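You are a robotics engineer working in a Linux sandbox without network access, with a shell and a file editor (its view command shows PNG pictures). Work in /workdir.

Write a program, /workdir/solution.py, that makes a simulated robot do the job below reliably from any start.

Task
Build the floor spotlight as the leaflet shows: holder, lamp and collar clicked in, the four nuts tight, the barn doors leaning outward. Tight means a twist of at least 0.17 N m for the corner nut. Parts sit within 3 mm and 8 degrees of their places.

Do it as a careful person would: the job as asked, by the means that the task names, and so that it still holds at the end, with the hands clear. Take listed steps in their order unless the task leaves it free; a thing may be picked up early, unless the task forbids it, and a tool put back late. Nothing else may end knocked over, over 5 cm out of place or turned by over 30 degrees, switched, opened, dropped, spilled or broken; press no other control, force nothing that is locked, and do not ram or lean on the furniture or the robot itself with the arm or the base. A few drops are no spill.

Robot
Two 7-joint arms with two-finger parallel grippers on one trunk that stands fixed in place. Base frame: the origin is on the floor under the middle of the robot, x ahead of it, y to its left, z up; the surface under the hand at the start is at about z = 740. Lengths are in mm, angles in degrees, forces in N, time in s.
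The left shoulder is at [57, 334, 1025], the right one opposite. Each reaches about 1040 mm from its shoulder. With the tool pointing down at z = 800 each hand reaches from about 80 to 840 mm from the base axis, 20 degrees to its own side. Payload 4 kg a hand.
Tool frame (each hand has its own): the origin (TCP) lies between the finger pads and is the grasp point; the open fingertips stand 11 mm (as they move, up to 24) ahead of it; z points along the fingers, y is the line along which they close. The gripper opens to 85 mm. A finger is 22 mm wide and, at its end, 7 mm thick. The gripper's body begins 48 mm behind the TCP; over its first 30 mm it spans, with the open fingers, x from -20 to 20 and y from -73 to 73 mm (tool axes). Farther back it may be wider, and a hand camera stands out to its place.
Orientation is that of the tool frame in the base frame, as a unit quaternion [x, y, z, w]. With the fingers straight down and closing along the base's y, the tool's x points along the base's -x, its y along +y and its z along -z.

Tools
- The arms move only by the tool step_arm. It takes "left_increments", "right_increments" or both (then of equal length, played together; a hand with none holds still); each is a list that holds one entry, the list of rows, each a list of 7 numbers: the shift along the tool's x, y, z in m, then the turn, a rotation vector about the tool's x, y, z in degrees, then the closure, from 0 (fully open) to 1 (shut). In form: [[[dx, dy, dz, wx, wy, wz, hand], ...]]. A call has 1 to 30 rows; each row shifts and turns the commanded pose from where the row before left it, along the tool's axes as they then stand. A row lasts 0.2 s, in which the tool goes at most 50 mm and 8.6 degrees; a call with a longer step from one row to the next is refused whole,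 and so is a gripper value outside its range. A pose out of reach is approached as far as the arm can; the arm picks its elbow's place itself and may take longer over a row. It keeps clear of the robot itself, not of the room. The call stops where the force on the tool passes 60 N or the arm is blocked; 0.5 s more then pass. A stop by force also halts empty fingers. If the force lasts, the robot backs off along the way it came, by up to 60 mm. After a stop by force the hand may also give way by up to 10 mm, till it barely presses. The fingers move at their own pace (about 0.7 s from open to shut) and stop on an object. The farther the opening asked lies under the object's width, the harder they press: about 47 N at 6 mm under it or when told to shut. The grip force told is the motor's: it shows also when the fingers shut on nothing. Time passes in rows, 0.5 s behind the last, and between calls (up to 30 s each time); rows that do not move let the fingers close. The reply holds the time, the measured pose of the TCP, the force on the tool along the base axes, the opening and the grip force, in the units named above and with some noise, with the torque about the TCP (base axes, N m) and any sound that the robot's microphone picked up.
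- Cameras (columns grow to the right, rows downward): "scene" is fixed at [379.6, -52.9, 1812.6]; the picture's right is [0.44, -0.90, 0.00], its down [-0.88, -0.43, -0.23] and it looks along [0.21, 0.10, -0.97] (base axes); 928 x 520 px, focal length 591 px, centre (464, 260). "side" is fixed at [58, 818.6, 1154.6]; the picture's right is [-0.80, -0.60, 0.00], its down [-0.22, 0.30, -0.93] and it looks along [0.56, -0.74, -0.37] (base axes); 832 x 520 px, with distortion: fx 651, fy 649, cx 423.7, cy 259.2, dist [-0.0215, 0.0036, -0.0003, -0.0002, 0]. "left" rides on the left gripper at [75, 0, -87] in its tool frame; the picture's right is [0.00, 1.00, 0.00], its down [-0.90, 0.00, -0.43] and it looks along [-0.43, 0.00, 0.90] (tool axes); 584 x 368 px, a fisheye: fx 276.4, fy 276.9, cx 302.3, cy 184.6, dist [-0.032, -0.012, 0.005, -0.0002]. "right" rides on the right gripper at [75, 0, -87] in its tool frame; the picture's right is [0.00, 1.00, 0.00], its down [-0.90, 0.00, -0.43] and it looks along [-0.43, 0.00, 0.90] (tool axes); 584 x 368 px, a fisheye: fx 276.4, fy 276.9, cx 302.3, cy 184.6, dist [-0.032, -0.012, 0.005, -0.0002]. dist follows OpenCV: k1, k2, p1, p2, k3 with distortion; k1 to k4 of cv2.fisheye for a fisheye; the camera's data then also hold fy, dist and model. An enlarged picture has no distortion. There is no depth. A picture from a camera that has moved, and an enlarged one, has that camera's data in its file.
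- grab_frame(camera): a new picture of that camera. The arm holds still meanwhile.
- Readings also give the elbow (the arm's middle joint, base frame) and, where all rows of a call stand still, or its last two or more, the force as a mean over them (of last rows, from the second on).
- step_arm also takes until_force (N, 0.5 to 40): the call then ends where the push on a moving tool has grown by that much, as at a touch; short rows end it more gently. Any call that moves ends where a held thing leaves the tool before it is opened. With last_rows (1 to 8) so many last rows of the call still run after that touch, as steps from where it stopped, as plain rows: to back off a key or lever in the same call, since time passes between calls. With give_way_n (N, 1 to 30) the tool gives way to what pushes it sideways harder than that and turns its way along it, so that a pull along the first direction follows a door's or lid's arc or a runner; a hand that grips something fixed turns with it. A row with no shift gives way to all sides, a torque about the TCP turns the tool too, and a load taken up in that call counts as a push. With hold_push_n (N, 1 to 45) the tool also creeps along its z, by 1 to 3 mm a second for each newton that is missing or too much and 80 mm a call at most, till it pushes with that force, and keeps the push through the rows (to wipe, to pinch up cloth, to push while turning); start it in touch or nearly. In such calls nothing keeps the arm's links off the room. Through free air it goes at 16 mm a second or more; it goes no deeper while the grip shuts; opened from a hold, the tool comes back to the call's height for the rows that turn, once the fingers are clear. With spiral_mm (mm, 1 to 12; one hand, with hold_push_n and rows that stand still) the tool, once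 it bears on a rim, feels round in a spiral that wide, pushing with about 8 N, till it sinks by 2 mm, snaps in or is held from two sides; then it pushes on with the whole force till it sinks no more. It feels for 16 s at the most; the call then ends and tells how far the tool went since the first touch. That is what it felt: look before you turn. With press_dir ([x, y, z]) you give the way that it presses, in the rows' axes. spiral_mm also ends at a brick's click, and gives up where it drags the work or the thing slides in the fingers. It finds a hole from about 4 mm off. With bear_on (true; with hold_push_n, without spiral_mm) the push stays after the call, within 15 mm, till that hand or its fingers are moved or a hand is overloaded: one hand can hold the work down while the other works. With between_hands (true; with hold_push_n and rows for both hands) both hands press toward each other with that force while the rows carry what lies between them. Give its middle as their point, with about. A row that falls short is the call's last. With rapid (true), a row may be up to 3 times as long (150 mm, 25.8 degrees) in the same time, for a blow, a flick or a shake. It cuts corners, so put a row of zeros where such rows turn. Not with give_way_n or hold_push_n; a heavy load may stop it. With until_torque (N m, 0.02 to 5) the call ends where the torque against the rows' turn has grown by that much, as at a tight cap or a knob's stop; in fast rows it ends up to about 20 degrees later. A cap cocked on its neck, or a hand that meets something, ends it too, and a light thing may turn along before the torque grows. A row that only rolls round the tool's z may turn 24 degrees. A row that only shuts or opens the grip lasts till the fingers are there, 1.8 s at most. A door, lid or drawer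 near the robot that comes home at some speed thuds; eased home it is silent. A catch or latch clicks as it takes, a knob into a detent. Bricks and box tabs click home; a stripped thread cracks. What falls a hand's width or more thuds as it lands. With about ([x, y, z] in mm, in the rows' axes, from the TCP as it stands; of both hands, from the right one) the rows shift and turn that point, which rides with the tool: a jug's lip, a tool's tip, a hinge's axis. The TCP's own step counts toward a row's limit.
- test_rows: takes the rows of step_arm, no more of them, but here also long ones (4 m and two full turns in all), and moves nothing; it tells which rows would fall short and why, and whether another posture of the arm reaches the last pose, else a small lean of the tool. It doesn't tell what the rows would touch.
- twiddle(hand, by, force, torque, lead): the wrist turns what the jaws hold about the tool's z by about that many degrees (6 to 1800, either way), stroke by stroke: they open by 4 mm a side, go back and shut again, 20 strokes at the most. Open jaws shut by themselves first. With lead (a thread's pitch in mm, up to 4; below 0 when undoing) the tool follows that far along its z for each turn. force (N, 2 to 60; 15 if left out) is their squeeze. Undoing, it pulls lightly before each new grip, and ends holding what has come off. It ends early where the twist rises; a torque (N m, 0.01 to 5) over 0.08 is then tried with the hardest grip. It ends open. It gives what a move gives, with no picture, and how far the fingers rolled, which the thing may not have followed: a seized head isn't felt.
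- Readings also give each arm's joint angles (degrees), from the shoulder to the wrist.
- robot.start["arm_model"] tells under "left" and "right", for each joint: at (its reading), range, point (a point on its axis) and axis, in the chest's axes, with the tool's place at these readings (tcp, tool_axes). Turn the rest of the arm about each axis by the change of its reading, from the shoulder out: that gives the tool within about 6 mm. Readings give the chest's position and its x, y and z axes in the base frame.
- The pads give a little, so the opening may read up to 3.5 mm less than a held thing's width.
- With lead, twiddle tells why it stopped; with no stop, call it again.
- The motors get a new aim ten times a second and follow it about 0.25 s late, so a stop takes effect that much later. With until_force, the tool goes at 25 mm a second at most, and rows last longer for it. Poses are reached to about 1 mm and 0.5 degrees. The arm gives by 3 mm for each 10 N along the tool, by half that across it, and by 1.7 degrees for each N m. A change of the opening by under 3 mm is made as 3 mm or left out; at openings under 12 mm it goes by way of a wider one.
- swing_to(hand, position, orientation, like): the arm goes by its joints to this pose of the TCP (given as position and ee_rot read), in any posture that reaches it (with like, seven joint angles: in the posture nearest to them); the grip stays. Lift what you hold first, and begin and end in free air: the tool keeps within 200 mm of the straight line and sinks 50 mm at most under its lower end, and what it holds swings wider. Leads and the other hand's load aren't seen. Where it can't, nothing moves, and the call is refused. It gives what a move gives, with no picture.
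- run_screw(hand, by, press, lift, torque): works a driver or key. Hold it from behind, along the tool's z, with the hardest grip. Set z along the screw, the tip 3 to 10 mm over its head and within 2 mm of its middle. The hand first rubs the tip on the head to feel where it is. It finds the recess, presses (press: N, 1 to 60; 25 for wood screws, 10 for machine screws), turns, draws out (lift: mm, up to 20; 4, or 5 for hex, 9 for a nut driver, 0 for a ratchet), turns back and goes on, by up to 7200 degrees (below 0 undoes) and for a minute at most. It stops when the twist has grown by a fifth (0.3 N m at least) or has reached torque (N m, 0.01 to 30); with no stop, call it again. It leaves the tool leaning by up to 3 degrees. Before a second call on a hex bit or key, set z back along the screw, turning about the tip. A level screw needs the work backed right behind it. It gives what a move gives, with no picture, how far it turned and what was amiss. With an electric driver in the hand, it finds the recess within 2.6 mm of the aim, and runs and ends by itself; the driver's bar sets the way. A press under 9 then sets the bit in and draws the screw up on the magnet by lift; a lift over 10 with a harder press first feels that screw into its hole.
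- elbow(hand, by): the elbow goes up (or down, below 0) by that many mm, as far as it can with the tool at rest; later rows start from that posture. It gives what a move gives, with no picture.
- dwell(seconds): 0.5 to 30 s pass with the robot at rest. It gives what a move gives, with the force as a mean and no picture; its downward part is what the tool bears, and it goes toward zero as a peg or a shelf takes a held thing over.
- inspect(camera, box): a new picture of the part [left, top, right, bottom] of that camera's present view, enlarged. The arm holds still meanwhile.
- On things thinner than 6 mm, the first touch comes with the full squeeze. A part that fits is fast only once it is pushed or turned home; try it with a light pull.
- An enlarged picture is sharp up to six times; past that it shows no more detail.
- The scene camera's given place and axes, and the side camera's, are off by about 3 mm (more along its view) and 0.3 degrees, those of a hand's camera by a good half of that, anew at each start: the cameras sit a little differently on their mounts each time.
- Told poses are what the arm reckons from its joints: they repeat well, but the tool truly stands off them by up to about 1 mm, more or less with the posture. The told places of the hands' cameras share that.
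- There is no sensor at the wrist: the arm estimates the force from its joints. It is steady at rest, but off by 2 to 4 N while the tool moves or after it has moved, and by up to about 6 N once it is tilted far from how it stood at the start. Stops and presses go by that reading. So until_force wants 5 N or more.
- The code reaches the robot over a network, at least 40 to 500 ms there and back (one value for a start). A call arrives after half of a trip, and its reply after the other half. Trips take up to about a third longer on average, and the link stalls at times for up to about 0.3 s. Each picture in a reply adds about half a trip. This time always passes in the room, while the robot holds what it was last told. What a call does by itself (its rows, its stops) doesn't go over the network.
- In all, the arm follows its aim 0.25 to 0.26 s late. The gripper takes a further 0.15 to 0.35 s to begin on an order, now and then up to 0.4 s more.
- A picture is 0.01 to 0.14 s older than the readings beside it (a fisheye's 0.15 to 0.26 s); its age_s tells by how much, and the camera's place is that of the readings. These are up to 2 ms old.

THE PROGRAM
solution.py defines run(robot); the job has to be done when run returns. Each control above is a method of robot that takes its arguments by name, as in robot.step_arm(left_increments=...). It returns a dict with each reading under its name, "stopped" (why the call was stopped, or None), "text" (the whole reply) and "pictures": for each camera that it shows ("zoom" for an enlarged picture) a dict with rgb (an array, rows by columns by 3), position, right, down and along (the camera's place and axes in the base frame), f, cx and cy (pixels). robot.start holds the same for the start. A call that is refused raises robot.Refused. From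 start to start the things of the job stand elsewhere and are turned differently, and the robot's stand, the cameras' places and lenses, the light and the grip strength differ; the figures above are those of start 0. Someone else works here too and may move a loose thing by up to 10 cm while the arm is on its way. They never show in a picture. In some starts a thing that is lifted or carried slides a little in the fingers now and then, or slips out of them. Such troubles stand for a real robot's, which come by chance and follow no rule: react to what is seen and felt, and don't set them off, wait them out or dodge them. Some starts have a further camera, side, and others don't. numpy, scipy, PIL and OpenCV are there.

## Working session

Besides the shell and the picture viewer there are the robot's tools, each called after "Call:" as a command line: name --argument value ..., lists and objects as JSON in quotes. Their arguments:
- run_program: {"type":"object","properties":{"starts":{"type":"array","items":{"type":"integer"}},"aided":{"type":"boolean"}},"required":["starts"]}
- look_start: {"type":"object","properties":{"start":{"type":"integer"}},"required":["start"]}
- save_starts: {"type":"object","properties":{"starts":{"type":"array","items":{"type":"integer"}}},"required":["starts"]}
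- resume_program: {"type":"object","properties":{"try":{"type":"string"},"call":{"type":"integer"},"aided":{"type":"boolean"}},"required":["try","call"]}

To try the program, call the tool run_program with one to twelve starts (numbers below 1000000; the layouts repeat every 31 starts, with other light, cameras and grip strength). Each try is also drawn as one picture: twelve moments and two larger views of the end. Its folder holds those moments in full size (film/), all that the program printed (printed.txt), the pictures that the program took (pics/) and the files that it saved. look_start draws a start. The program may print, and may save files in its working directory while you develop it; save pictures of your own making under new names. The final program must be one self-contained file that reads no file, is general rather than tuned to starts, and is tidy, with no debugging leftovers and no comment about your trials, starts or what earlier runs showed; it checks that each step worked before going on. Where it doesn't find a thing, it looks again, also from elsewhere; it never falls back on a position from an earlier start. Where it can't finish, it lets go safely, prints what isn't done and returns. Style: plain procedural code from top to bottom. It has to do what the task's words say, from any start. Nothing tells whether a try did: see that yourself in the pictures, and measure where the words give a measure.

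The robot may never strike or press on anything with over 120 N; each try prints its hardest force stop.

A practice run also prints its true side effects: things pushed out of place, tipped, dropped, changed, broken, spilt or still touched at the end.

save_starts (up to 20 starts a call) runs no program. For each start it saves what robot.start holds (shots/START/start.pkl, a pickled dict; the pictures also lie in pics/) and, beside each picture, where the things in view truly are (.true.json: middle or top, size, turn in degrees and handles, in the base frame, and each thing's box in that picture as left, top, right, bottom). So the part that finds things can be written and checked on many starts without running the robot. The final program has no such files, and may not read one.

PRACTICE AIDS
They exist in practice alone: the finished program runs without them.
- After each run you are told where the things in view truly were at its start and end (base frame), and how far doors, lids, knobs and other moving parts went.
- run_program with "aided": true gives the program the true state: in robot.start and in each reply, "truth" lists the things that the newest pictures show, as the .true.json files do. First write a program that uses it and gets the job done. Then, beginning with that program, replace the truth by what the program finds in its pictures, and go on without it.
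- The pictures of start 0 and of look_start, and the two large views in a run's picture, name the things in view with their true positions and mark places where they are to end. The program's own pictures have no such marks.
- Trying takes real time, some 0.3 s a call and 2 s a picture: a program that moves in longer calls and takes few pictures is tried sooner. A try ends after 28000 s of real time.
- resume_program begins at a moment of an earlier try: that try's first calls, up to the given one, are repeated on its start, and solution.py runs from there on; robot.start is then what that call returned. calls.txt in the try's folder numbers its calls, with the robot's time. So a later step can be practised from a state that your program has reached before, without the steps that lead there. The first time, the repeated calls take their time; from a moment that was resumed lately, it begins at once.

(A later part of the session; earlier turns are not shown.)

Call:
run_program --starts '[330,331,332,333,334,337,340,341,342,344,345,355]'

```text
start 330: the program ran to its end; ended at 2510 s after 1625 calls; force stops 0; side effects: none; picture: runs/048_start330/film.png
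truly, at the start (base frame, mm): spotlight chassis middle [615.0, -92.0, 806.0], turned 152.0 degrees; reflector middle [844.0, 291.0, 755.0], turned 70.0 degrees; spill ring middle [632.0, 408.0, 750.0], turned -25.0 degrees; louvred panel middle [468.0, 122.0, 786.0], turned -98.0 degrees; plain panel middle [510.0, 116.0, 786.0], turned -98.0 degrees; louvred panel middle [551.0, 110.0, 786.0], turned -98.0 degrees; plain panel middle [593.0, 104.0, 786.0], turned -98.0 degrees; lens mount middle [532.0, -302.0, 753.0], turned 162.0 degrees; stepped lens middle [412.0, -68.0, 749.0], turned 120.0 degrees; amber filter middle [383.0, -165.0, 752.0], turned 78.0 degrees; barn door leaf middle [530.0, 355.0, 744.0], turned 25.0 degrees; barn door leaf middle [457.0, 18.0, 744.0], turned -39.0 degrees; barn door leaf middle [670.0, 88.0, 749.0], turned 105.0 degrees; barn door leaf middle [603.0, 179.0, 745.0], turned 156.0 degrees; lamp holder middle [679.0, 313.0, 752.0], turned -19.0 degrees; lamp capsule middle [776.0, 108.0, 747.0], turned -14.0 degrees
truly, at the end (base frame, mm): spotlight chassis middle [615.0, -91.0, 806.0], turned 152.0 degrees; reflector middle [616.0, -92.0, 789.0], turned 41.0 degrees; spill ring middle [616.0, -92.0, 808.0], turned -56.0 degrees; louvred panel middle [595.0, -131.0, 814.0], turned 152.0 degrees; plain panel middle [576.0, -70.0, 814.0], turned -118.0 degrees; louvred panel middle [637.0, -51.0, 814.0], turned 152.0 degrees; plain panel middle [655.0, -112.0, 814.0], turned -118.0 degrees; lens mount middle [616.0, -91.0, 861.0], turned -118.0 degrees; stepped lens middle [617.0, -92.0, 870.0], turned 61.0 degrees; amber filter middle [616.0, -91.0, 892.0], turned 152.0 degrees; barn door leaf middle [596.0, -132.0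, 901.0], turned 153.0 degrees; barn door leaf middle [657.0, -113.0, 901.0], turned -117.0 degrees; barn door leaf middle [637.0, -50.0, 901.0], turned -27.0 degrees; barn door leaf middle [576.0, -69.0, 901.0], turned 63.0 degrees; lamp holder middle [615.0, -91.0, 786.0], turned -34.0 degrees; lamp capsule middle [615.0, -91.0, 809.0], turned 79.0 degrees
nut: the part has slipped out
nut: the nut is not where it was
nut: the nut is not where it was
nut: the nut will not go in
The spotlight is built.
calls 1625 sim 2510 real 4181 cpu 133 steps 20

start 331: the program ran to its end; ended at 2655 s after 1741 calls; force stops 0; side effects: none; picture: runs/048_start331/film.png
truly, at the start (base frame, mm): spotlight chassis middle [698.0, -89.0, 806.0], turned 179.0 degrees; reflector middle [634.0, 402.0, 755.0], turned -145.0 degrees; spill ring middle [672.0, 219.0, 750.0], turned 92.0 degrees; louvred panel middle [501.0, 95.0, 786.0], turned -92.0 degrees; plain panel middle [542.0, 93.0, 786.0], turned -92.0 degrees; louvred panel middle [584.0, 91.0, 786.0], turned -92.0 degrees; plain panel middle [626.0, 89.0, 786.0], turned -92.0 degrees; lens mount middle [724.0, -313.0, 753.0], turned 71.0 degrees; stepped lens middle [435.0, -280.0, 749.0], turned -25.0 degrees; amber filter middle [552.0, -125.0, 752.0], turned -171.0 degrees; barn door leaf middle [444.0, 119.0, 744.0], turned -8.0 degrees; barn door leaf middle [780.0, 130.0, 751.0], turned -155.0 degrees; barn door leaf middle [515.0, -16.0, 744.0], turned 81.0 degrees; barn door leaf middle [525.0, 336.0, 744.0], turned 81.0 degrees; lamp holder middle [877.0, 308.0, 752.0], turned 71.0 degrees; lamp capsule middle [817.0, 222.0, 747.0], turned -153.0 degrees
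truly, at the end (base frame, mm): spotlight chassis middle [698.0, -89.0, 806.0], turned 179.0 degrees; reflector middle [698.0, -89.0, 789.0], turned -116.0 degrees; spill ring middle [697.0, -90.0, 808.0], turned 103.0 degrees; louvred panel middle [696.0, -133.0, 814.0], turned 179.0 degrees; plain panel middle [652.0, -88.0, 814.0], turned -91.0 degrees; louvred panel middle [698.0, -43.0, 814.0], turned 179.0 degrees; plain panel middle [743.0, -90.0, 814.0], turned -91.0 degrees; lens mount middle [697.0, -89.0, 861.0], turned -1.0 degrees; stepped lens middle [697.0, -89.0, 870.0], turned -75.0 degrees; amber filter middle [697.0, -89.0, 892.0], turned 179.0 degrees; barn door leaf middle [698.0, -43.0, 901.0], turned -1.0 degrees; barn door leaf middle [651.0, -88.0, 901.0], turned 89.0 degrees; barn door leaf middle [696.0, -135.0, 901.0], turned 179.0 degrees; barn door leaf middle [743.0, -89.0, 901.0], turned -91.0 degrees; lamp holder middle [698.0, -89.0, 786.0], turned -20.0 degrees; lamp capsule middle [698.0, -89.0, 809.0], turned 96.0 degrees
ring: the ring is not where it was
The spotlight is built.
calls 1741 sim 2655 real 4427 cpu 133 steps 20

start 332: the program ran to its end; ended at 2779 s after 1629 calls; force stops 0; side effects: none; picture: runs/048_start332/film.png
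truly, at the start (base frame, mm): spotlight chassis middle [663.0, -74.0, 806.0], turned -103.0 degrees; reflector middle [494.0, 180.0, 755.0], turned -56.0 degrees; spill ring middle [832.0, 268.0, 750.0], turned 87.0 degrees; louvred panel middle [576.0, 146.0, 786.0], turned -105.0 degrees; plain panel middle [616.0, 136.0, 786.0], turned -105.0 degrees; louvred panel middle [657.0, 125.0, 786.0], turned -105.0 degrees; plain panel middle [698.0, 114.0, 786.0], turned -105.0 degrees; lens mount middle [668.0, -267.0, 755.0], turned 128.0 degrees; stepped lens middle [471.0, -253.0, 749.0], turned -111.0 degrees; amber filter middle [787.0, -114.0, 752.0], turned 9.0 degrees; barn door leaf middle [777.0, 188.0, 744.0], turned -166.0 degrees; barn door leaf middle [710.0, 383.0, 744.0], turned 78.0 degrees; barn door leaf middle [817.0, 35.0, 744.0], turned 174.0 degrees; barn door leaf middle [641.0, 210.0, 751.0], turned 53.0 degrees; lamp holder middle [468.0, -37.0, 752.0], turned 175.0 degrees; lamp capsule middle [489.0, 6.0, 747.0], turned -137.0 degrees
truly, at the end (base frame, mm): spotlight chassis middle [663.0, -74.0, 806.0], turned -103.0 degrees; reflector middle [663.0, -74.0, 789.0], turned 22.0 degrees; spill ring middle [663.0, -75.0, 808.0], turned 72.0 degrees; louvred panel middle [706.0, -84.0, 814.0], turned -103.0 degrees; plain panel middle [673.0, -30.0, 814.0], turned 167.0 degrees; louvred panel middle [619.0, -64.0, 814.0], turned -103.0 degrees; plain panel middle [652.0, -119.0, 814.0], turned -13.0 degrees; lens mount middle [663.0, -74.0, 861.0], turned -103.0 degrees; stepped lens middle [663.0, -74.0, 870.0], turned -108.0 degrees; amber filter middle [662.0, -75.0, 892.0], turned -103.0 degrees; barn door leaf middle [673.0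, -29.0, 901.0], turned -13.0 degrees; barn door leaf middle [707.0, -85.0, 901.0], turned -103.0 degrees; barn door leaf middle [652.0, -119.0, 901.0], turned 167.0 degrees; barn door leaf middle [618.0, -63.0, 901.0], turned 77.0 degrees; lamp holder middle [663.0, -74.0, 786.0], turned 117.0 degrees; lamp capsule middle [663.0, -74.0, 809.0], turned -173.0 degrees
lamp: the lamp is not where it was
filter: the filter sits badly in the hand
The spotlight is built.
calls 1629 sim 2779 real 4520 cpu 168 steps 20

start 333: the program ran to its end; ended at 2952 s after 1646 calls; force stops 0; side effects: none; picture: runs/048_start333/film.png
truly, at the start (base frame, mm): spotlight chassis middle [564.0, -5.0, 806.0], turned 58.0 degrees; reflector middle [865.0, 213.0, 755.0], turned 111.0 degrees; spill ring middle [549.0, 461.0, 750.0], turned -179.0 degrees; louvred panel middle [522.0, 166.0, 786.0], turned -98.0 degrees; plain panel middle [565.0, 164.0, 786.0], turned -98.0 degrees; louvred panel middle [607.0, 158.0, 786.0], turned -98.0 degrees; plain panel middle [648.0, 152.0, 786.0], turned -98.0 degrees; lens mount middle [692.0, -212.0, 754.0], turned 91.0 degrees; stepped lens middle [514.0, -465.0, 749.0], turned 65.0 degrees; amber filter middle [734.0, -99.0, 752.0], turned -168.0 degrees; barn door leaf middle [443.0, 61.0, 744.0], turned 79.0 degrees; barn door leaf middle [539.0, 234.0, 753.0], turned 161.0 degrees; barn door leaf middle [844.0, 387.0, 744.0], turned 150.0 degrees; barn door leaf middle [746.0, 86.0, 744.0], turned 91.0 degrees; lamp holder middle [454.0, 154.0, 752.0], turned 65.0 degrees; lamp capsule middle [717.0, 166.0, 748.0], turned 155.0 degrees
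truly, at the end (base frame, mm): spotlight chassis middle [564.0, -4.0, 806.0], turned 58.0 degrees; reflector middle [563.0, -5.0, 789.0], turned 94.0 degrees; spill ring middle [564.0, -5.0, 808.0], turned 164.0 degrees; louvred panel middle [526.0, 20.0, 814.0], turned -123.0 degrees; plain panel middle [588.0, 33.0, 814.0], turned -33.0 degrees; louvred panel middle [602.0, -29.0, 814.0], turned 57.0 degrees; plain panel middle [540.0, -43.0, 814.0], turned -32.0 degrees; lens mount middle [565.0, -4.0, 861.0], turned 148.0 degrees; stepped lens middle [564.0, -4.0, 870.0], turned 135.0 degrees; amber filter middle [564.0, -4.0, 892.0], turned 58.0 degrees; barn door leaf middle [540.0, -42.0, 901.0], turned 148.0 degrees; barn door leaf middle [589.0, 35.0, 901.0], turned -32.0 degrees; barn door leaf middle [603.0, -29.0, 901.0], turned -122.0 degrees; barn door leaf middle [526.0, 21.0, 901.0], turned 58.0 degrees; lamp holder middle [564.0, -4.0, 786.0], turned 33.0 degrees; lamp capsule middle [564.0, -4.0, 809.0], turned -140.0 degrees
The spotlight is built.
calls 1646 sim 2952 real 4764 cpu 130 steps 20

start 334: the program ran to its end; ended at 2710 s after 1762 calls; force stops 0; side effects: none; picture: runs/048_start334/film.png
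truly, at the start (base frame, mm): spotlight chassis middle [669.0, -45.0, 806.0], turned -100.0 degrees; reflector middle [559.0, 335.0, 755.0], turned 162.0 degrees; spill ring middle [755.0, 260.0, 750.0], turned -96.0 degrees; louvred panel middle [572.0, 130.0, 786.0], turned -99.0 degrees; plain panel middle [613.0, 124.0, 786.0], turned -99.0 degrees; louvred panel middle [655.0, 117.0, 786.0], turned -99.0 degrees; plain panel middle [696.0, 111.0, 786.0], turned -99.0 degrees; lens mount middle [687.0, -267.0, 755.0], turned -22.0 degrees; stepped lens middle [506.0, -23.0, 749.0], turned 93.0 degrees; amber filter middle [547.0, -484.0, 752.0], turned -100.0 degrees; barn door leaf middle [663.0, 294.0, 744.0], turned -139.0 degrees; barn door leaf middle [810.0, -44.0, 744.0], turned 16.0 degrees; barn door leaf middle [944.0, 257.0, 744.0], turned 175.0 degrees; barn door leaf middle [837.0, 366.0, 744.0], turned -72.0 degrees; lamp holder middle [735.0, 372.0, 752.0], turned -50.0 degrees; lamp capsule middle [511.0, 54.0, 747.0], turned 99.0 degrees
truly, at the end (base frame, mm): spotlight chassis middle [669.0, -45.0, 806.0], turned -100.0 degrees; reflector middle [669.0, -45.0, 789.0], turned 108.0 degrees; spill ring middle [670.0, -46.0, 808.0], turned -106.0 degrees; louvred panel middle [713.0, -52.0, 814.0], turned -100.0 degrees; plain panel middle [676.0, -1.0, 814.0], turned -10.0 degrees; louvred panel middle [625.0, -38.0, 814.0], turned -100.0 degrees; plain panel middle [661.0, -89.0, 814.0], turned -9.0 degrees; lens mount middle [669.0, -45.0, 861.0], turned -10.0 degrees; stepped lens middle [669.0, -45.0, 870.0], turned 10.0 degrees; amber filter middle [669.0, -45.0, 892.0], turned -100.0 degrees; barn door leaf middle [624.0, -37.0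, 901.0], turned 80.0 degrees; barn door leaf middle [678.0, 0.0, 901.0], turned -10.0 degrees; barn door leaf middle [661.0, -90.0, 901.0], turned 170.0 degrees; barn door leaf middle [714.0, -54.0, 901.0], turned -100.0 degrees; lamp holder middle [669.0, -45.0, 786.0], turned -45.0 degrees; lamp capsule middle [669.0, -45.0, 809.0], turned 79.0 degrees
lamp: the lamp is not where it was
lamp: the part has slipped out
lamp: the lamp is not where it was
ring: the ring has slipped
ring: the ring is not where it was
leaf: the part has slipped out
leaf: the leaf is not where it was
The spotlight is built.
calls 1762 sim 2710 real 4388 cpu 170 steps 20

start 337: the program ran to its end; ended at 2769 s after 1845 calls; force stops 0; side effects: none; picture: runs/048_start337/film.png
truly, at the start (base frame, mm): spotlight chassis middle [493.0, 207.0, 806.0], turned 113.0 degrees; reflector middle [318.0, 373.0, 755.0], turned -168.0 degrees; spill ring middle [341.0, 611.0, 750.0], turned -48.0 degrees; louvred panel middle [382.0, 340.0, 786.0], turned -76.0 degrees; plain panel middle [423.0, 349.0, 786.0], turned -76.0 degrees; louvred panel middle [464.0, 359.0, 786.0], turned -76.0 degrees; plain panel middle [504.0, 369.0, 786.0], turned -76.0 degrees; lens mount middle [643.0, 35.0, 755.0], turned -77.0 degrees; stepped lens middle [733.0, -90.0, 749.0], turned 58.0 degrees; amber filter middle [570.0, -220.0, 752.0], turned 5.0 degrees; barn door leaf middle [533.0, 447.0, 744.0], turned -138.0 degrees; barn door leaf middle [669.0, 539.0, 744.0], turned -36.0 degrees; barn door leaf middle [437.0, 652.0, 744.0], turned -95.0 degrees; barn door leaf middle [484.0, 523.0, 751.0], turned -103.0 degrees; lamp holder middle [325.0, 504.0, 752.0], turned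 10.0 degrees; lamp capsule middle [609.0, 287.0, 747.0], turned 153.0 degrees
truly, at the end (base frame, mm): spotlight chassis middle [493.0, 208.0, 806.0], turned 113.0 degrees; reflector middle [493.0, 209.0, 789.0], turned 137.0 degrees; spill ring middle [494.0, 209.0, 808.0], turned -26.0 degrees; louvred panel middle [534.0, 225.0, 814.0], turned -67.0 degrees; plain panel middle [476.0, 250.0, 814.0], turned 23.0 degrees; louvred panel middle [451.0, 192.0, 814.0], turned -67.0 degrees; plain panel middle [511.0, 166.0, 814.0], turned 23.0 degrees; lens mount middle [492.0, 208.0, 861.0], turned 22.0 degrees; stepped lens middle [492.0, 208.0, 870.0], turned 128.0 degrees; amber filter middle [493.0, 208.0, 892.0], turned 112.0 degrees; barn door leaf middle [535.0, 226.0, 901.0], turned -67.0 degrees; barn door leaf middle [510.0, 166.0, 901.0], turned -157.0 degrees; barn door leaf middle [450.0, 191.0, 901.0], turned 113.0 degrees; barn door leaf middle [475.0, 251.0, 901.0], turned 23.0 degrees; lamp holder middle [493.0, 208.0, 786.0], turned -73.0 degrees; lamp capsule middle [493.0, 208.0, 809.0], turned 103.0 degrees
leaf: the leaf could not be gripped
leaf: the leaf could not be gripped
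The spotlight is built.
calls 1845 sim 2769 real 4546 cpu 198 steps 20

start 340: the program ran to its end; ended at 2364 s after 1601 calls; force stops 0; side effects: none; picture: runs/048_start340/film.png
truly, at the start (base frame, mm): spotlight chassis middle [602.0, 266.0, 806.0], turned -164.0 degrees; reflector middle [746.0, 599.0, 755.0], turned 111.0 degrees; spill ring middle [612.0, 624.0, 750.0], turned 7.0 degrees; louvred panel middle [479.0, 387.0, 786.0], turned -78.0 degrees; plain panel middle [520.0, 396.0, 786.0], turned -78.0 degrees; louvred panel middle [561.0, 404.0, 786.0], turned -78.0 degrees; plain panel middle [602.0, 413.0, 786.0], turned -78.0 degrees; lens mount middle [601.0, -79.0, 747.0], turned 90.0 degrees; stepped lens middle [519.0, 123.0, 749.0], turned 102.0 degrees; amber filter middle [802.0, -129.0, 752.0], turned 0.0 degrees; barn door leaf middle [447.0, 227.0, 744.0], turned -104.0 degrees; barn door leaf middle [670.0, 733.0, 744.0], turned 10.0 degrees; barn door leaf middle [743.0, 356.0, 744.0], turned -25.0 degrees; barn door leaf middle [411.0, 423.0, 744.0], turned -169.0 degrees; lamp holder middle [658.0, 429.0, 752.0], turned 6.0 degrees; lamp capsule middle [516.0, 627.0, 747.0], turned 71.0 degrees
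truly, at the end (base frame, mm): spotlight chassis middle [602.0, 266.0, 806.0], turned -164.0 degrees; reflector middle [603.0, 266.0, 789.0], turned 82.0 degrees; spill ring middle [603.0, 265.0, 808.0], turned -53.0 degrees; louvred panel middle [614.0, 222.0, 814.0], turned 16.0 degrees; plain panel middle [559.0, 253.0, 814.0], turned -75.0 degrees; louvred panel middle [590.0, 309.0, 814.0], turned 15.0 degrees; plain panel middle [645.0, 277.0, 814.0], turned -74.0 degrees; lens mount middle [603.0, 267.0, 861.0], turned -164.0 degrees; stepped lens middle [602.0, 266.0, 870.0], turned 162.0 degrees; amber filter middle [603.0, 266.0, 892.0], turned -164.0 degrees; barn door leaf middle [647.0, 279.0, 901.0], turned -74.0 degrees; barn door leaf middle [559.0, 254.0, 901.0], turned 106.0 degrees; barn door leaf middle [615.0, 222.0, 901.0], turned -164.0 degrees; barn door leaf middle [591.0, 311.0, 901.0], turned 16.0 degrees; lamp holder middle [602.0, 266.0, 786.0], turned -53.0 degrees; lamp capsule middle [602.0, 266.0, 809.0], turned 92.0 degrees
lamp: the lamp is not where it was
The spotlight is built.
calls 1601 sim 2364 real 3919 cpu 125 steps 20

start 341: the program ran to its end; ended at 2980 s after 1666 calls; force stops 0; side effects: none; picture: runs/048_start341/film.png
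truly, at the start (base frame, mm): spotlight chassis middle [624.0, 108.0, 806.0], turned -72.0 degrees; reflector middle [621.0, 503.0, 755.0], turned 59.0 degrees; spill ring middle [886.0, 372.0, 750.0], turned 56.0 degrees; louvred panel middle [473.0, 249.0, 786.0], turned -77.0 degrees; plain panel middle [514.0, 259.0, 786.0], turned -77.0 degrees; louvred panel middle [555.0, 269.0, 786.0], turned -77.0 degrees; plain panel middle [596.0, 278.0, 786.0], turned -77.0 degrees; lens mount middle [743.0, -72.0, 755.0], turned -77.0 degrees; stepped lens middle [799.0, 79.0, 749.0], turned 167.0 degrees; amber filter middle [658.0, -283.0, 752.0], turned -155.0 degrees; barn door leaf middle [437.0, 162.0, 744.0], turned -72.0 degrees; barn door leaf middle [733.0, 290.0, 744.0], turned 31.0 degrees; barn door leaf middle [499.0, 63.0, 744.0], turned -175.0 degrees; barn door leaf middle [493.0, 487.0, 744.0], turned 9.0 degrees; lamp holder middle [421.0, 254.0, 752.0], turned -21.0 degrees; lamp capsule middle [747.0, 174.0, 747.0], turned 23.0 degrees
truly, at the end (base frame, mm): spotlight chassis middle [623.0, 108.0, 806.0], turned -72.0 degrees; reflector middle [624.0, 107.0, 789.0], turned 2.0 degrees; spill ring middle [625.0, 107.0, 808.0], turned 118.0 degrees; louvred panel middle [666.0, 122.0, 814.0], turned -72.0 degrees; plain panel middle [637.0, 64.0, 814.0], turned 18.0 degrees; louvred panel middle [580.0, 94.0, 814.0], turned -72.0 degrees; plain panel middle [610.0, 150.0, 814.0], turned 18.0 degrees; lens mount middle [623.0, 107.0, 861.0], turned -72.0 degrees; stepped lens middle [624.0, 108.0, 870.0], turned 152.0 degrees; amber filter middle [624.0, 108.0, 892.0], turned -72.0 degrees; barn door leaf middle [637.0, 64.0, 901.0], turned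 -162.0 degrees; barn door leaf middle [579.0, 94.0, 901.0], turned 108.0 degrees; barn door leaf middle [667.0, 121.0, 901.0], turned -72.0 degrees; barn door leaf middle [609.0, 151.0, 901.0], turned 18.0 degrees; lamp holder middle [623.0, 108.0, 786.0], turned -109.0 degrees; lamp capsule middle [623.0, 108.0, 809.0], turned -128.0 degrees
The spotlight is built.
calls 1666 sim 2979 real 4712 cpu 115 steps 20

start 342: the program ran to its end; ended at 2578 s after 1546 calls; force stops 0; side effects: none; picture: runs/048_start342/film.png
truly, at the start (base frame, mm): spotlight chassis middle [539.0, -51.0, 806.0], turned -112.0 degrees; reflector middle [709.0, 243.0, 755.0], turned 104.0 degrees; spill ring middle [868.0, 90.0, 750.0], turned 41.0 degrees; louvred panel middle [527.0, 113.0, 786.0], turned -103.0 degrees; plain panel middle [568.0, 103.0, 786.0], turned -103.0 degrees; louvred panel middle [609.0, 93.0, 786.0], turned -103.0 degrees; plain panel middle [650.0, 84.0, 786.0], turned -103.0 degrees; lens mount middle [637.0, -296.0, 755.0], turned -104.0 degrees; stepped lens middle [673.0, -421.0, 749.0], turned -148.0 degrees; amber filter middle [512.0, -380.0, 752.0], turned 143.0 degrees; barn door leaf middle [551.0, 340.0, 744.0], turned -140.0 degrees; barn door leaf middle [753.0, 380.0, 744.0], turned 49.0 degrees; barn door leaf middle [842.0, 239.0, 744.0], turned 171.0 degrees; barn door leaf middle [727.0, 44.0, 742.0], turned 27.0 degrees; lamp holder middle [677.0, -64.0, 752.0], turned 13.0 degrees; lamp capsule middle [532.0, 182.0, 747.0], turned -75.0 degrees
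truly, at the end (base frame, mm): spotlight chassis middle [539.0, -51.0, 806.0], turned -112.0 degrees; reflector middle [539.0, -50.0, 789.0], turned -53.0 degrees; spill ring middle [540.0, -49.0, 808.0], turned 63.0 degrees; louvred panel middle [497.0, -34.0, 814.0], turned -112.0 degrees; plain panel middle [556.0, -10.0, 814.0], turned -22.0 degrees; louvred panel middle [581.0, -68.0, 814.0], turned -112.0 degrees; plain panel middle [522.0, -93.0, 814.0], turned -22.0 degrees; lens mount middle [539.0, -51.0, 861.0], turned -112.0 degrees; stepped lens middle [539.0, -51.0, 870.0], turned -51.0 degrees; amber filter middle [540.0, -51.0, 892.0], turned -111.0 degrees; barn door leaf middle [582.0, -68.0, 901.0], turned -111.0 degrees; barn door leaf middle [557.0, -8.0, 901.0], turned -21.0 degrees; barn door leaf middle [522.0, -93.0, 901.0], turned 159.0 degrees; barn door leaf middle [496.0, -35.0, 901.0], turned 69.0 degrees; lamp holder middle [539.0, -51.0, 786.0], turned 96.0 degrees; lamp capsule middle [539.0, -51.0, 809.0], turned 84.0 degrees
The spotlight is built.
calls 1546 sim 2578 real 4239 cpu 126 steps 20

start 344: the program ran to its end; ended at 2495 s after 1621 calls; force stops 0; side effects: none; picture: runs/048_start344/film.png
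truly, at the start (base frame, mm): spotlight chassis middle [520.0, 362.0, 806.0], turned -50.0 degrees; reflector middle [571.0, 571.0, 755.0], turned 69.0 degrees; spill ring middle [460.0, 754.0, 750.0], turned 172.0 degrees; louvred panel middle [371.0, 544.0, 786.0], turned -59.0 degrees; plain panel middle [407.0, 565.0, 786.0], turned -59.0 degrees; louvred panel middle [443.0, 587.0, 786.0], turned -59.0 degrees; plain panel middle [480.0, 608.0, 786.0], turned -59.0 degrees; lens mount middle [765.0, 341.0, 755.0], turned 36.0 degrees; stepped lens middle [684.0, 67.0, 749.0], turned 102.0 degrees; amber filter middle [708.0, 195.0, 752.0], turned -13.0 degrees; barn door leaf middle [431.0, 479.0, 744.0], turned 26.0 degrees; barn door leaf middle [287.0, 570.0, 744.0], turned -42.0 degrees; barn door leaf middle [559.0, 796.0, 744.0], turned -30.0 degrees; barn door leaf middle [328.0, 796.0, 744.0], turned -18.0 degrees; lamp holder middle [577.0, 892.0, 752.0], turned 127.0 degrees; lamp capsule middle [394.0, 660.0, 752.0], turned -66.0 degrees
truly, at the end (base frame, mm): spotlight chassis middle [519.0, 362.0, 806.0], turned -50.0 degrees; reflector middle [520.0, 362.0, 789.0], turned 34.0 degrees; spill ring middle [520.0, 362.0, 808.0], turned 123.0 degrees; louvred panel middle [554.0, 390.0, 814.0], turned 130.0 degrees; plain panel middle [548.0, 327.0, 814.0], turned -140.0 degrees; louvred panel middle [485.0, 333.0, 814.0], turned 130.0 degrees; plain panel middle [490.0, 396.0, 814.0], turned -140.0 degrees; lens mount middle [520.0, 362.0, 861.0], turned 40.0 degrees; stepped lens middle [519.0, 362.0, 870.0], turned 70.0 degrees; amber filter middle [520.0, 362.0, 892.0], turned -50.0 degrees; barn door leaf middle [485.0, 332.0, 901.0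], turned 130.0 degrees; barn door leaf middle [549.0, 326.0, 901.0], turned -140.0 degrees; barn door leaf middle [490.0, 397.0, 901.0], turned 40.0 degrees; barn door leaf middle [555.0, 391.0, 901.0], turned -50.0 degrees; lamp holder middle [519.0, 362.0, 786.0], turned 29.0 degrees; lamp capsule middle [519.0, 362.0, 809.0], turned 108.0 degrees
nut: the nut is not where it was
The spotlight is built.
calls 1621 sim 2495 real 4016 cpu 165 steps 20

start 345: the program ran to its end; ended at 2670 s after 1768 calls; force stops 0; side effects: none; picture: runs/048_start345/film.png
truly, at the start (base frame, mm): spotlight chassis middle [537.0, 259.0, 806.0], turned -59.0 degrees; reflector middle [500.0, 590.0, 755.0], turned -54.0 degrees; spill ring middle [457.0, 680.0, 750.0], turned 133.0 degrees; louvred panel middle [402.0, 390.0, 786.0], turned -75.0 degrees; plain panel middle [443.0, 400.0, 786.0], turned -75.0 degrees; louvred panel middle [483.0, 411.0, 786.0], turned -75.0 degrees; plain panel middle [524.0, 422.0, 786.0], turned -75.0 degrees; lens mount middle [565.0, 43.0, 747.0], turned -153.0 degrees; stepped lens middle [593.0, -159.0, 749.0], turned 165.0 degrees; amber filter middle [602.0, -70.0, 752.0], turned -166.0 degrees; barn door leaf middle [359.0, 332.0, 744.0], turned -131.0 degrees; barn door leaf middle [330.0, 613.0, 744.0], turned -145.0 degrees; barn door leaf middle [664.0, 561.0, 744.0], turned -3.0 degrees; barn door leaf middle [559.0, 485.0, 744.0], turned 176.0 degrees; lamp holder middle [350.0, 422.0, 752.0], turned -58.0 degrees; lamp capsule middle [675.0, 298.0, 747.0], turned -114.0 degrees
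truly, at the end (base frame, mm): spotlight chassis middle [537.0, 259.0, 806.0], turned -59.0 degrees; reflector middle [537.0, 259.0, 789.0], turned -158.0 degrees; spill ring middle [538.0, 259.0, 808.0], turned 160.0 degrees; louvred panel middle [497.0, 236.0, 814.0], turned -59.0 degrees; plain panel middle [514.0, 298.0, 814.0], turned 31.0 degrees; louvred panel middle [575.0, 282.0, 814.0], turned -59.0 degrees; plain panel middle [559.0, 220.0, 814.0], turned 31.0 degrees; lens mount middle [537.0, 258.0, 861.0], turned -149.0 degrees; stepped lens middle [537.0, 258.0, 870.0], turned 164.0 degrees; amber filter middle [537.0, 258.0, 892.0], turned -60.0 degrees; barn door leaf middle [577.0, 281.0, 901.0], turned -59.0 degrees; barn door leaf middle [498.0, 234.0, 901.0], turned 121.0 degrees; barn door leaf middle [514.0, 298.0, 901.0], turned 31.0 degrees; barn door leaf middle [560.0, 219.0, 901.0], turned -149.0 degrees; lamp holder middle [537.0, 259.0, 786.0], turned -42.0 degrees; lamp capsule middle [537.0, 259.0, 809.0], turned -95.0 degrees
leaf: the leaf sits badly in the hand
The spotlight is built.
calls 1768 sim 2670 real 4428 cpu 140 steps 20

start 355: the program ran to its end; ended at 2920 s after 1750 calls; force stops 0; side effects: none; picture: runs/048_start355/film.png
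truly, at the start (base frame, mm): spotlight chassis middle [618.0, 6.0, 806.0], turned 14.0 degrees; reflector middle [707.0, 145.0, 755.0], turned -9.0 degrees; spill ring middle [647.0, 499.0, 750.0], turned -170.0 degrees; louvred panel middle [493.0, 214.0, 786.0], turned -86.0 degrees; plain panel middle [535.0, 217.0, 786.0], turned -86.0 degrees; louvred panel middle [577.0, 220.0, 786.0], turned -86.0 degrees; plain panel middle [619.0, 223.0, 786.0], turned -86.0 degrees; lens mount middle [709.0, -146.0, 755.0], turned -86.0 degrees; stepped lens middle [610.0, -392.0, 749.0], turned 94.0 degrees; amber filter middle [536.0, -310.0, 752.0], turned 45.0 degrees; barn door leaf middle [679.0, 351.0, 744.0], turned 68.0 degrees; barn door leaf middle [408.0, 341.0, 748.0], turned -140.0 degrees; barn door leaf middle [777.0, 419.0, 744.0], turned -70.0 degrees; barn door leaf middle [427.0, 233.0, 744.0], turned -5.0 degrees; lamp holder middle [461.0, -64.0, 752.0], turned -67.0 degrees; lamp capsule middle [746.0, 43.0, 747.0], turned -162.0 degrees
truly, at the end (base frame, mm): spotlight chassis middle [618.0, 6.0, 806.0], turned 14.0 degrees; reflector middle [619.0, 6.0, 789.0], turned -6.0 degrees; spill ring middle [619.0, 6.0, 808.0], turned -142.0 degrees; louvred panel middle [628.0, -38.0, 814.0], turned -166.0 degrees; plain panel middle [575.0, -5.0, 814.0], turned -76.0 degrees; louvred panel middle [608.0, 49.0, 814.0], turned 14.0 degrees; plain panel middle [662.0, 16.0, 814.0], turned -76.0 degrees; lens mount middle [619.0, 7.0, 861.0], turned -77.0 degrees; stepped lens middle [619.0, 7.0, 870.0], turned -131.0 degrees; amber filter middle [619.0, 7.0, 892.0], turned 13.0 degrees; barn door leaf middle [609.0, 51.0, 901.0], turned 13.0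 degrees; barn door leaf middle [664.0, 17.0, 901.0], turned -77.0 degrees; barn door leaf middle [574.0, -4.0, 901.0], turned 103.0 degrees; barn door leaf middle [629.0, -38.0, 901.0], turned -167.0 degrees; lamp holder middle [618.0, 6.0, 786.0], turned 86.0 degrees; lamp capsule middle [618.0, 6.0, 809.0], turned 154.0 degrees
leaf: the part has slipped out
leaf: the leaf is not where it was
The spotlight is built.
calls 1750 sim 2920 real 4756 cpu 144 steps 20
```

View /workdir/runs/048_start334/film.png

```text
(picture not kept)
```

```bash
cd /workdir
ls runs/048_start334 | grep -v "^o0\|^o1\|^ck" ; ls runs/048_start334/film; cat runs/048*/log.txt | grep -oE "lack [0-9]+" | awk '{b=$2<4?0:$2<10?1:$2<30?2:$2<100?3:4; c[b]++} END{for(i=0;i<5;i++)print i,c[i]}'; grep -h "heard" runs/048*/log.txt | grep -oE "heard[^|]*" | sed 's/[0-9.]\+/N/g' | sort | uniq -c | sort -rn | head; df -h /workdir | tail -1
```

```text
calls.txt
film
film.png
log.txt
pics
printed.txt
solution.py
00_0s.png
01_56s.png
02_129s.png
03_256s.png
04_405s.png
05_624s.png
06_860s.png
07_1060s.png
08_1311s.png
09_1796s.png
10_2210s.png
11_2710s.png
0 2147
1 3
2 
3 
4 
     29 heard: snap
      7 heard: snap 
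/dev/vda        252G   57G   25G  70% /
```

```bash
cd /workdir && cat dev/sq.sh; grep -n "!!" runs/048*/log.txt | grep -v test_rows | cut -c1-150; grep -c "test_rows" runs/048*/log.txt | tr '\n' ' '
```

```text
#!/bin/bash
# sq.sh run stepRegex: action-level sequence
grep -E "^STEP|!!|  > |plan " /workdir/runs/$1/log.txt | sed -e 's/  */ /g' | awk '/^STEP/{s=$2; next} {print s, $0}' | grep -E "^($2) " | grep -v "> study\|> recover\|> call_w\|> feel_in\|> survey" | sed -e 's/ t[0-9]* real[0-9]*//' -e 's/ [0-9.]*s$//' -e 's/^[0-9]* *//' -e 's/first://' -e 's/lean/L/g' -e 's/gap/g/g' -e 's/left/l/g' -e 's/right/r/g' -e 's/ the [a-z]* panel//' -e 's/^> //' -e 's/^!! [a-z_]*/!!/' | cut -c1-80 | tr '\n' ';' | cut -c1-${3:-3000}; echo
runs/048_start330/log.txt:582:  !! put_home the part has slipped out
runs/048_start330/log.txt:585:  !! recover the nut is not where it was
runs/048_start330/log.txt:669:  !! pick_up the nut is not where it was
runs/048_start330/log.txt:802:  !! put_home the nut will not go in
runs/048_start331/log.txt:256:  !! pick_up the ring is not where it was
runs/048_start332/log.txt:110:  !! pick_up the lamp is not where it was
runs/048_start332/log.txt:889:  !! put_home the filter sits badly in the hand
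runs/048_start334/log.txt:127:  !! pick_up the lamp is not where it was
runs/048_start334/log.txt:170:  !! set_down the part has slipped out
runs/048_start334/log.txt:173:  !! recover the lamp is not where it was
runs/048_start334/log.txt:312:  !! pick_up the ring has slipped
runs/048_start334/log.txt:315:  !! recover the ring is not where it was
runs/048_start334/log.txt:1278:  !! pass_over the part has slipped out
runs/048_start334/log.txt:1281:  !! recover the leaf is not where it was
runs/048_start337/log.txt:1167:  !! pick_up the leaf could not be gripped
runs/048_start337/log.txt:1287:  !! pick_up the leaf could not be gripped
runs/048_start340/log.txt:133:  !! pick_up the lamp is not where it was
runs/048_start344/log.txt:720:  !! pick_up the nut is not where it was
runs/048_start345/log.txt:1135:  !! put_home the leaf sits badly in the hand
runs/048_start355/log.txt:1248:  !! pass_over the part has slipped out
runs/048_start355/log.txt:1251:  !! recover the leaf is not where it was
runs/048_start330/log.txt:0 runs/048_start331/log.txt:0 runs/048_start332/log.txt:0 runs/048_start333/log.txt:0 runs/048_start334/log.txt:0 runs/048_start337/log.txt:0 runs/048_start340/log.txt:0 runs/048_start341/log.txt:0 runs/048_start342/log.txt:0 runs/048_start344/log.txt:0 runs/048_start345/log.txt:0 runs/048_start355/log.txt:0 
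```

```bash
cd /workdir && sed -n 778,825p runs/048_start330/log.txt | grep -v " line " | sed 's/  */ /g' | cut -c1-150; echo; sed -n 868,900p runs/048_start332/log.txt | grep -v " line " | sed 's/  */ /g' | cut -c1-150; dev/sq.sh 048_start332 15; dev/sq.sh 048_start337 "1[6-9]"; sed -n 1118,1140p runs/048_start345/log.txt | grep -v " line " | sed 's/  */ /g' | cut -c1-150
```

```text
 locate nut 0.66 at [499.8 121.6 898.9] moved [-0.2 0.6 -0.4] [-0.7 -0.0 -0.2] o1003_179.jpg 0.0s
STEP 12 nut #1003
 plan 0.0 last:left lean31 w22 gap7 gc0.8 0.0s
 > put_home #1003 t1566 real2483
 elbow left [9.7, 44.7, -19.4, 74.4, -19.0, 51.1, 76.6]
 travel left [595.1 -21.9 921.6] ways 1 lack 0 err [-0.7 -0.2 -0.4] [-0.2 -0.1 -0.2] q [ 10 45 -19 74 -19 51 77] 7s
 locate nut 0.66 at [595.1 -29.2 898.6] moved [0.0 0.1 0.1] [0.3 0.0 -0.0] o1008_180.jpg 0.0s
 locate mount 0.84 at [617.2 -92.1 860.7] moved [0.8 0.2 0.3] [-0.0 -0.0 0.0] o1010_181.jpg 0.1s
 #1012 t1578 step_arm {'until_force': 10} [595.6 -21.3 922.0] F [-0.8 -2.0 0.1] w 22.1 
 locate studs 0.64 at [616.1 -91.8 863.3] moved [-0.5 1.2 0.1] [0.0 -0.0 -0.5] o1014_182.jpg 0.0s
 locate nut 0.65 at [596.1 -28.2 899.4] moved [0.0 0.4 -0.2] [-0.1 -0.0 0.0] o1014_183.jpg 0.0s
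 > feel_in #1014 t1579 real2510
 #1016 t1582 step_arm {'until_force': 8} [595.7 -20.6 906.1] F [-1.8 -1.1 1.0] w 22.1 
 #1018 t1585 step_arm {'until_force': 6} [596.0 -20.4 899.8] F [-0.7 -0.8 1.4] w 22.1 stopped in row 9 (left hand): the force on the tool changed by a
 #1020 t1588 step_arm {'until_force': 6} [596.3 -20.6 899.8] F [-0.6 -0.6 2.7] w 22.1 stopped in row 6 (left hand): the force on the tool changed by a
 #1022 t1591 step_arm {'until_force': 6} [596.2 -20.6 899.9] F [-0.9 -1.6 0.7] w 22.1 stopped in row 8 (left hand): the force on the tool changed by a
 !! put_home the nut will not go in
 > recover #1023 t1592 real2559
STEP 12 nut #1024
 plan 0.0 last:left lean31 w22 gap7 gc0.8 0.0s
 > put_home #1024 t1595 real2563
 travel left [596.3 -20.4 920.5] ways 1 lack 0 err [-0.2 -0.7 -0.4] [0.0 0.1 0.0] q [ 9 45 -20 74 -18 51 76] 1s
 locate nut 0.63 at [596.5 -28.1 898.4] moved [0.2 0.1 -0.3] [0.5 0.0 -0.0] o1028_184.jpg 0.0s
 locate mount 0.84 at [617.1 -91.6 860.7] moved [-0.1 0.5 -0.0] [-0.0 -0.0 0.0] o1030_185.jpg 0.1s
 #1032 t1600 step_arm {'until_force': 10} [595.9 -19.5 920.8] F [-1.0 -1.0 -0.3] w 22.1 
 locate studs 0.67 at [615.7 -91.1 863.3] moved [-0.3 0.2 0.0] [0.0 -0.0 -0.6] o1034_186.jpg 0.0s
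 > call_witness #1034 t1602 real2576
 elbow right [-25.6, 30.7, -27.7, 98.9, -46.9, 51.4, 107.2]
 travel right [562.8 -152.4 1008.4] ways 1 lack 0 err [1.0 -0.4 0.7] [0.0 0.1 -0.1] q [-26 31 -28 99 -47 51 107] 7s
 locate mount 0.90 at [616.9 -91.2 860.1] moved [-0.2 0.4 -0.5] [0.1 -0.0 -0.0] o1040_187.jpg 0.1s
 locate studs 0.79 at [615.4 -91.3 862.7] moved [-0.1 -0.6 -0.0] [-0.0 -0.0 0.3] o1042_188.jpg 0.0s
 elbow right [-24.2, 53.3, -5.7, 107.1, -79.4, 78.3, 114.5]
 travel right [553.2 -188.4 928.7] ways 1 lack 0 err [0.6 -0.0 0.3] [0.0 -0.1 0.0] q [-24 53 -6 107 -79 78 114] 5s
 locate studs 0.86 at [615.5 -91.2 862.9] moved [0.1 0.1 0.2] [0.0 0.0 -0.0] o1047_189.jpg 0.0s
 locate studs 0.69 at [615.9 -91.2 863.2] moved [0.5 0.1 0.5] [0.0 0.0 -0.1] o1049_190.jpg 0.0s
 locate nut 0.75 at [596.1 -26.8 895.9] moved [-0.4 -0.0 -3.3] [-0.9 -0.2 0.1] o1049_191.jpg 0.1s
 > feel_in #1049 t1620 real2605

 > pick_up #1132 t1947 real3279
 travel right [778.4 -169.2 809.2] ways 1 lack 0 err [0.2 0.4 -0.2] [-0.1 -0.1 0.1] q [13 67 0 37 1 68 -4] 2s
 locate filter 0.81 at [787.6 -142.4 751.2] moved [-0.1 -0.6 -0.8] [0.0 -0.2 0.0] o1137_209.jpg 0.0s
 #1139 t1955 step_arm {'until_force': 8} [782.6 -168.9 778.7] F [-0.3 -0.5 1.2] w 13.1 
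 shut right 4.0 F [-0.7 0.5 1.7]
 locate filter 0.89 at [787.3 -142.4 791.3] moved [0.2 0.1 -1.0] [0.1 -0.1 -0.3] o1143_210.jpg 0.0s
STEP 15 filter #1143
 plan 0.0 last:right lean8 w4 gap7 gc1.2 0.0s
 > put_home #1143 t1960 real3294
 travel right [640.4 -59.2 939.9] ways 1 lack 0 err [-0.0 0.2 0.5] [-0.2 0.3 0.5] q [ 32 58 15 33 -6 95 -126] 6s
 locate filter 0.57 at [662.8 -75.1 910.5] moved [-0.6 -1.7 -2.0] [5.2 -1.5 0.1] o1147_211.jpg 0.1s
 locate mount 0.91 at [663.5 -73.8 860.5] moved [0.3 0.2 0.2] [-0.0 -0.0 -0.1] o1149_212.jpg 0.1s
 #1151 t1971 step_arm {'until_force': 10} [642.4 -55.3 941.0] F [-1.0 -0.6 0.5] w 4.0 
 locate collar 0.69 at [663.6 -73.8 874.0] moved [-0.1 -0.3 0.3] [-0.0 -0.0 -0.1] o1153_213.jpg 0.0s
 locate filter 0.48 at [663.7 -73.7 912.3] moved [-0.3 0.1 -0.1] [0.6 -0.2 0.0] o1153_214.jpg 0.0s
 !! put_home the filter sits badly in the hand
 > recover #1154 t1973 real3318
STEP 15 filter #1155
 plan -26.8 first:right lean180 w4 gap0 gc1.2 down:right lean14 w4 gap25 gc1.2 0.2s
 > set_down #1155 t1976 real3322
 travel right [620.7 -428.3 823.5] ways 2 lack 0 err [-1.2 -0.4 -0.8] [-0.0 -0.1 0.1] q [-27 44 -18 91 6 36 40] 7s
 #1158 t1986 step_arm {'until_force': 6} [620.4 -428.9 785.5] F [-0.5 -0.3 0.6] w 4.0 stopped in row 10 (right hand): the force on the tool changed by
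STEP 15 filter #1160
 plan 2.8 first:right lean0 w4 gap25 gc1.0 last:right lean0 w4 gap7 gc1.0 0.2s
 travel right [627.6 -425.1 878.2] ways 1 lack 0 err [0.3 -0.5 -0.5] [0.0 0.4 -0.1] q [-16 45 -12 71 10 65 33] 2s
plan 26.7 r L35 w12 g0 gc0.0 slide [-0.0 -28.0 0.0];refine #1097;plan 23.7 r L35 w12 g0 gc0.0 slide [-0.0 -28.0 0.0];refine #1103;plan 23.7 r L35 w12 g0 gc0.0 slide [-0.0 -28.0 0.0];slide_clear #1105;make_sure #1114;plan 3.5 r L8 w4 g10 gc1.2 last:r L8 w4 g7 gc1.2;refine #1130;plan 0.5 r L8 w4 g9 gc1.2 last:r L8 w4 g7 gc1.2;pick_up #1132;plan 0.0 last:r L8 w4 g7 gc1.2;put_home #1143;!! the filter sits badly in the hand;plan -26.8 r L180 w4 g0 gc1.2 down:r L14 w4 g25 gc1.2;set_down #1155;plan 2.8 r L0 w4 g25 gc1.0 last:r L0 w4 g7 gc1.0;refine #1163;plan -0.2 r L0 w4 g25 gc1.0 last:r L0 w4 g7 gc1.0;pick_up #1165;plan 0.0 last:r L0 w4 g8 gc1.0;put_home #1176;check_seat #1192;

make_sure #1351;make_sure #1368;make_sure #1381;make_sure #1394;plan 8.5 l L8 w30 g25 gc1.1 taken w3;refine #1410;plan 5.5 l L8 w30 g25 gc1.1 taken w3;pick_up #1412;plan 5.3 l L180 w30 g0 gc1.1 taken w3;pass_over #1423;plan 0.0 last:r L38 w3 g15 gc0.7;put_home #1443;check_seat #1465;plan 8.3 l L8 w30 g25 gc1.1 taken w3;refine #1476;plan 5.3 l L8 w30 g25 gc1.1 taken w3;pick_up #1478;plan 5.1 l L180 w30 g0 gc1.1 taken w3;pass_over #1489;plan 0.0 last:r L25 w3 g17 gc0.9;put_home #1509;check_seat #1532;plan 13.7 l L9 w30 g12 gc1.5 down:l L17 w30 g25 gc1.5;refine #1543;plan 10.7 l L10 w30 g11 gc1.5 down:l L17 w30 g25 gc1.5;pick_up #1545;!! the leaf could not be gripped;make_sure #1556;plan 15.5 l L20 w30 g1 gc1.4 down:l L20 w30 g25 gc1.4;refine #1572;plan 11.7 l L20 w30 g2 gc1.4 down:l L20 w30 g25 gc1.4;pick_up #1574;plan 10.3 l L180 w30 g0 gc1.4 down:l L20 w30 g25 gc1.4;set_down #1585;make_sure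 #1592;plan 8.5 r L8 w30 g25 gc1.1 taken w3;refine #1613;plan 5.5 r L8 w30 g25 gc1.1 taken w3;pick_up #1615;plan 5.3 r L180 w30 g0 gc1.1 taken w3;pass_over #1626;plan 0.0 last:l L24 w3 g18 gc1.0;put_home #1646;check_seat #1669;plan 13.8 l L13 w30 g21 gc1.5 down:l L17 w30 g25 gc1.5;refine #1680;plan 10.8 l L14 w30 g21 gc1.5 down:l L17 w30 g25 gc1.5;pick_up #1682;!! the leaf could not be gripped;make_sure #1693;plan 20.8 l L0 w12 g0 gc0.0 slide [52.0 0.0 0.0];refine #1709;plan 17.9 l L0 w12 g0 gc0.0 slide [52.0 0.0 0.0];slide_clear #1711;make_sure #1719;plan 13.3 l L8 w30 g23 gc1.1 down:l L8 w30 g25 gc1.1;refine #1735;plan 10.3 l L8 w30 g23 gc1.1 down:l L8 w30 g25 gc1.1;pick_up #1737;plan 10.2 l L180 w30 g0 gc1.1 down:l L8 w30 g25 gc1.1;set_down #1748;make_sure #1754;plan 9.1 r L8 w30 g25 gc1.1 taken w3;refine #1775;plan 6.1 r L8 w30 g25 gc1.1 taken w3;pick_up #1777;plan 5.9 r L180 w30 g0 gc1.1 taken w3;pass_over #1788;plan 0.0 last:l L25 w3 g17 gc0.9;put_home #1808;check_seat #1834;

 travel left [197.0 706.0 960.0] ways 2 lack 0 err [-0.1 -0.1 1.0] [0.1 0.1 0.0] q [-55 18 20 103 -7 61 7] 6s
STEP 17 leaf #1503
 plan 0.0 last:right lean37 w3 gap16 gc0.7 0.0s
 > put_home #1503 t2266 real3771
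 travel right [510.7 305.6 959.5] ways 6 lack 0 err [0.8 0.4 -0.9] [-0.1 -0.5 0.1] q [ 71 68 24 19 13 81 -28] 6s
 > call_witness #1505 t2272 real3778
 elbow left [-76.7, 51.0, -14.9, 101.1, -47.1, 90.2, 105.6]
 travel left [397.4 500.0 968.0] ways 1 lack 0 err [-0.3 0.4 0.6] [-0.1 0.0 -0.1] q [-77 51 -15 101 -47 90 106] 6s
 locate mount 0.86 at [536.9 257.3 860.0] moved [-0.7 0.3 0.9] [0.0 0.0 0.3] o1511_289.jpg 0.1s
 locate collar 0.85 at [536.6 257.7 873.8] moved [0.7 0.1 0.6] [-0.0 -0.0 -0.2] o1513_290.jpg 0.1s
 travel left [472.2 457.0 955.9] ways 1 lack 0 err [-0.4 0.1 0.2] [-0.1 0.1 0.0] q [-63 58 -19 87 -45 93 97] 2s
 locate collar 0.85 at [536.6 258.0 873.9] moved [0.0 0.3 0.1] [-0.0 -0.0 0.0] o1517_291.jpg 0.1s
 locate collar 0.87 at [536.8 256.6 873.4] moved [0.2 -1.1 -0.4] [0.0 -0.0 -0.0] o1519_292.jpg 0.1s
 locate leaf 0.65 at [514.9 296.6 924.2] moved [0.3 1.4 -1.5] [1.5 -2.3 1.1] o1519_293.jpg 0.1s
 locate leaf 0.60 at [517.7 290.7 925.9] moved [0.2 0.2 -2.3] [1.0 -1.8 0.9] o1519_294.jpg 0.1s
 !! put_home the leaf sits badly in the hand
 > recover #1520 t2288 real3800
STEP 17 leaf #1521
 plan -15.5 first:right lean180 w3 gap0 gc0.7 taken w30 2.6s
 > pass_over #1521 t2290 real3805
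 travel right [545.1 -30.1 882.2] ways 8 lack 0 err [-0.3 0.3 0.5] [-0.2 0.1 0.0] q [ -3 68 -4 88 -80 88 -5] 11s
```

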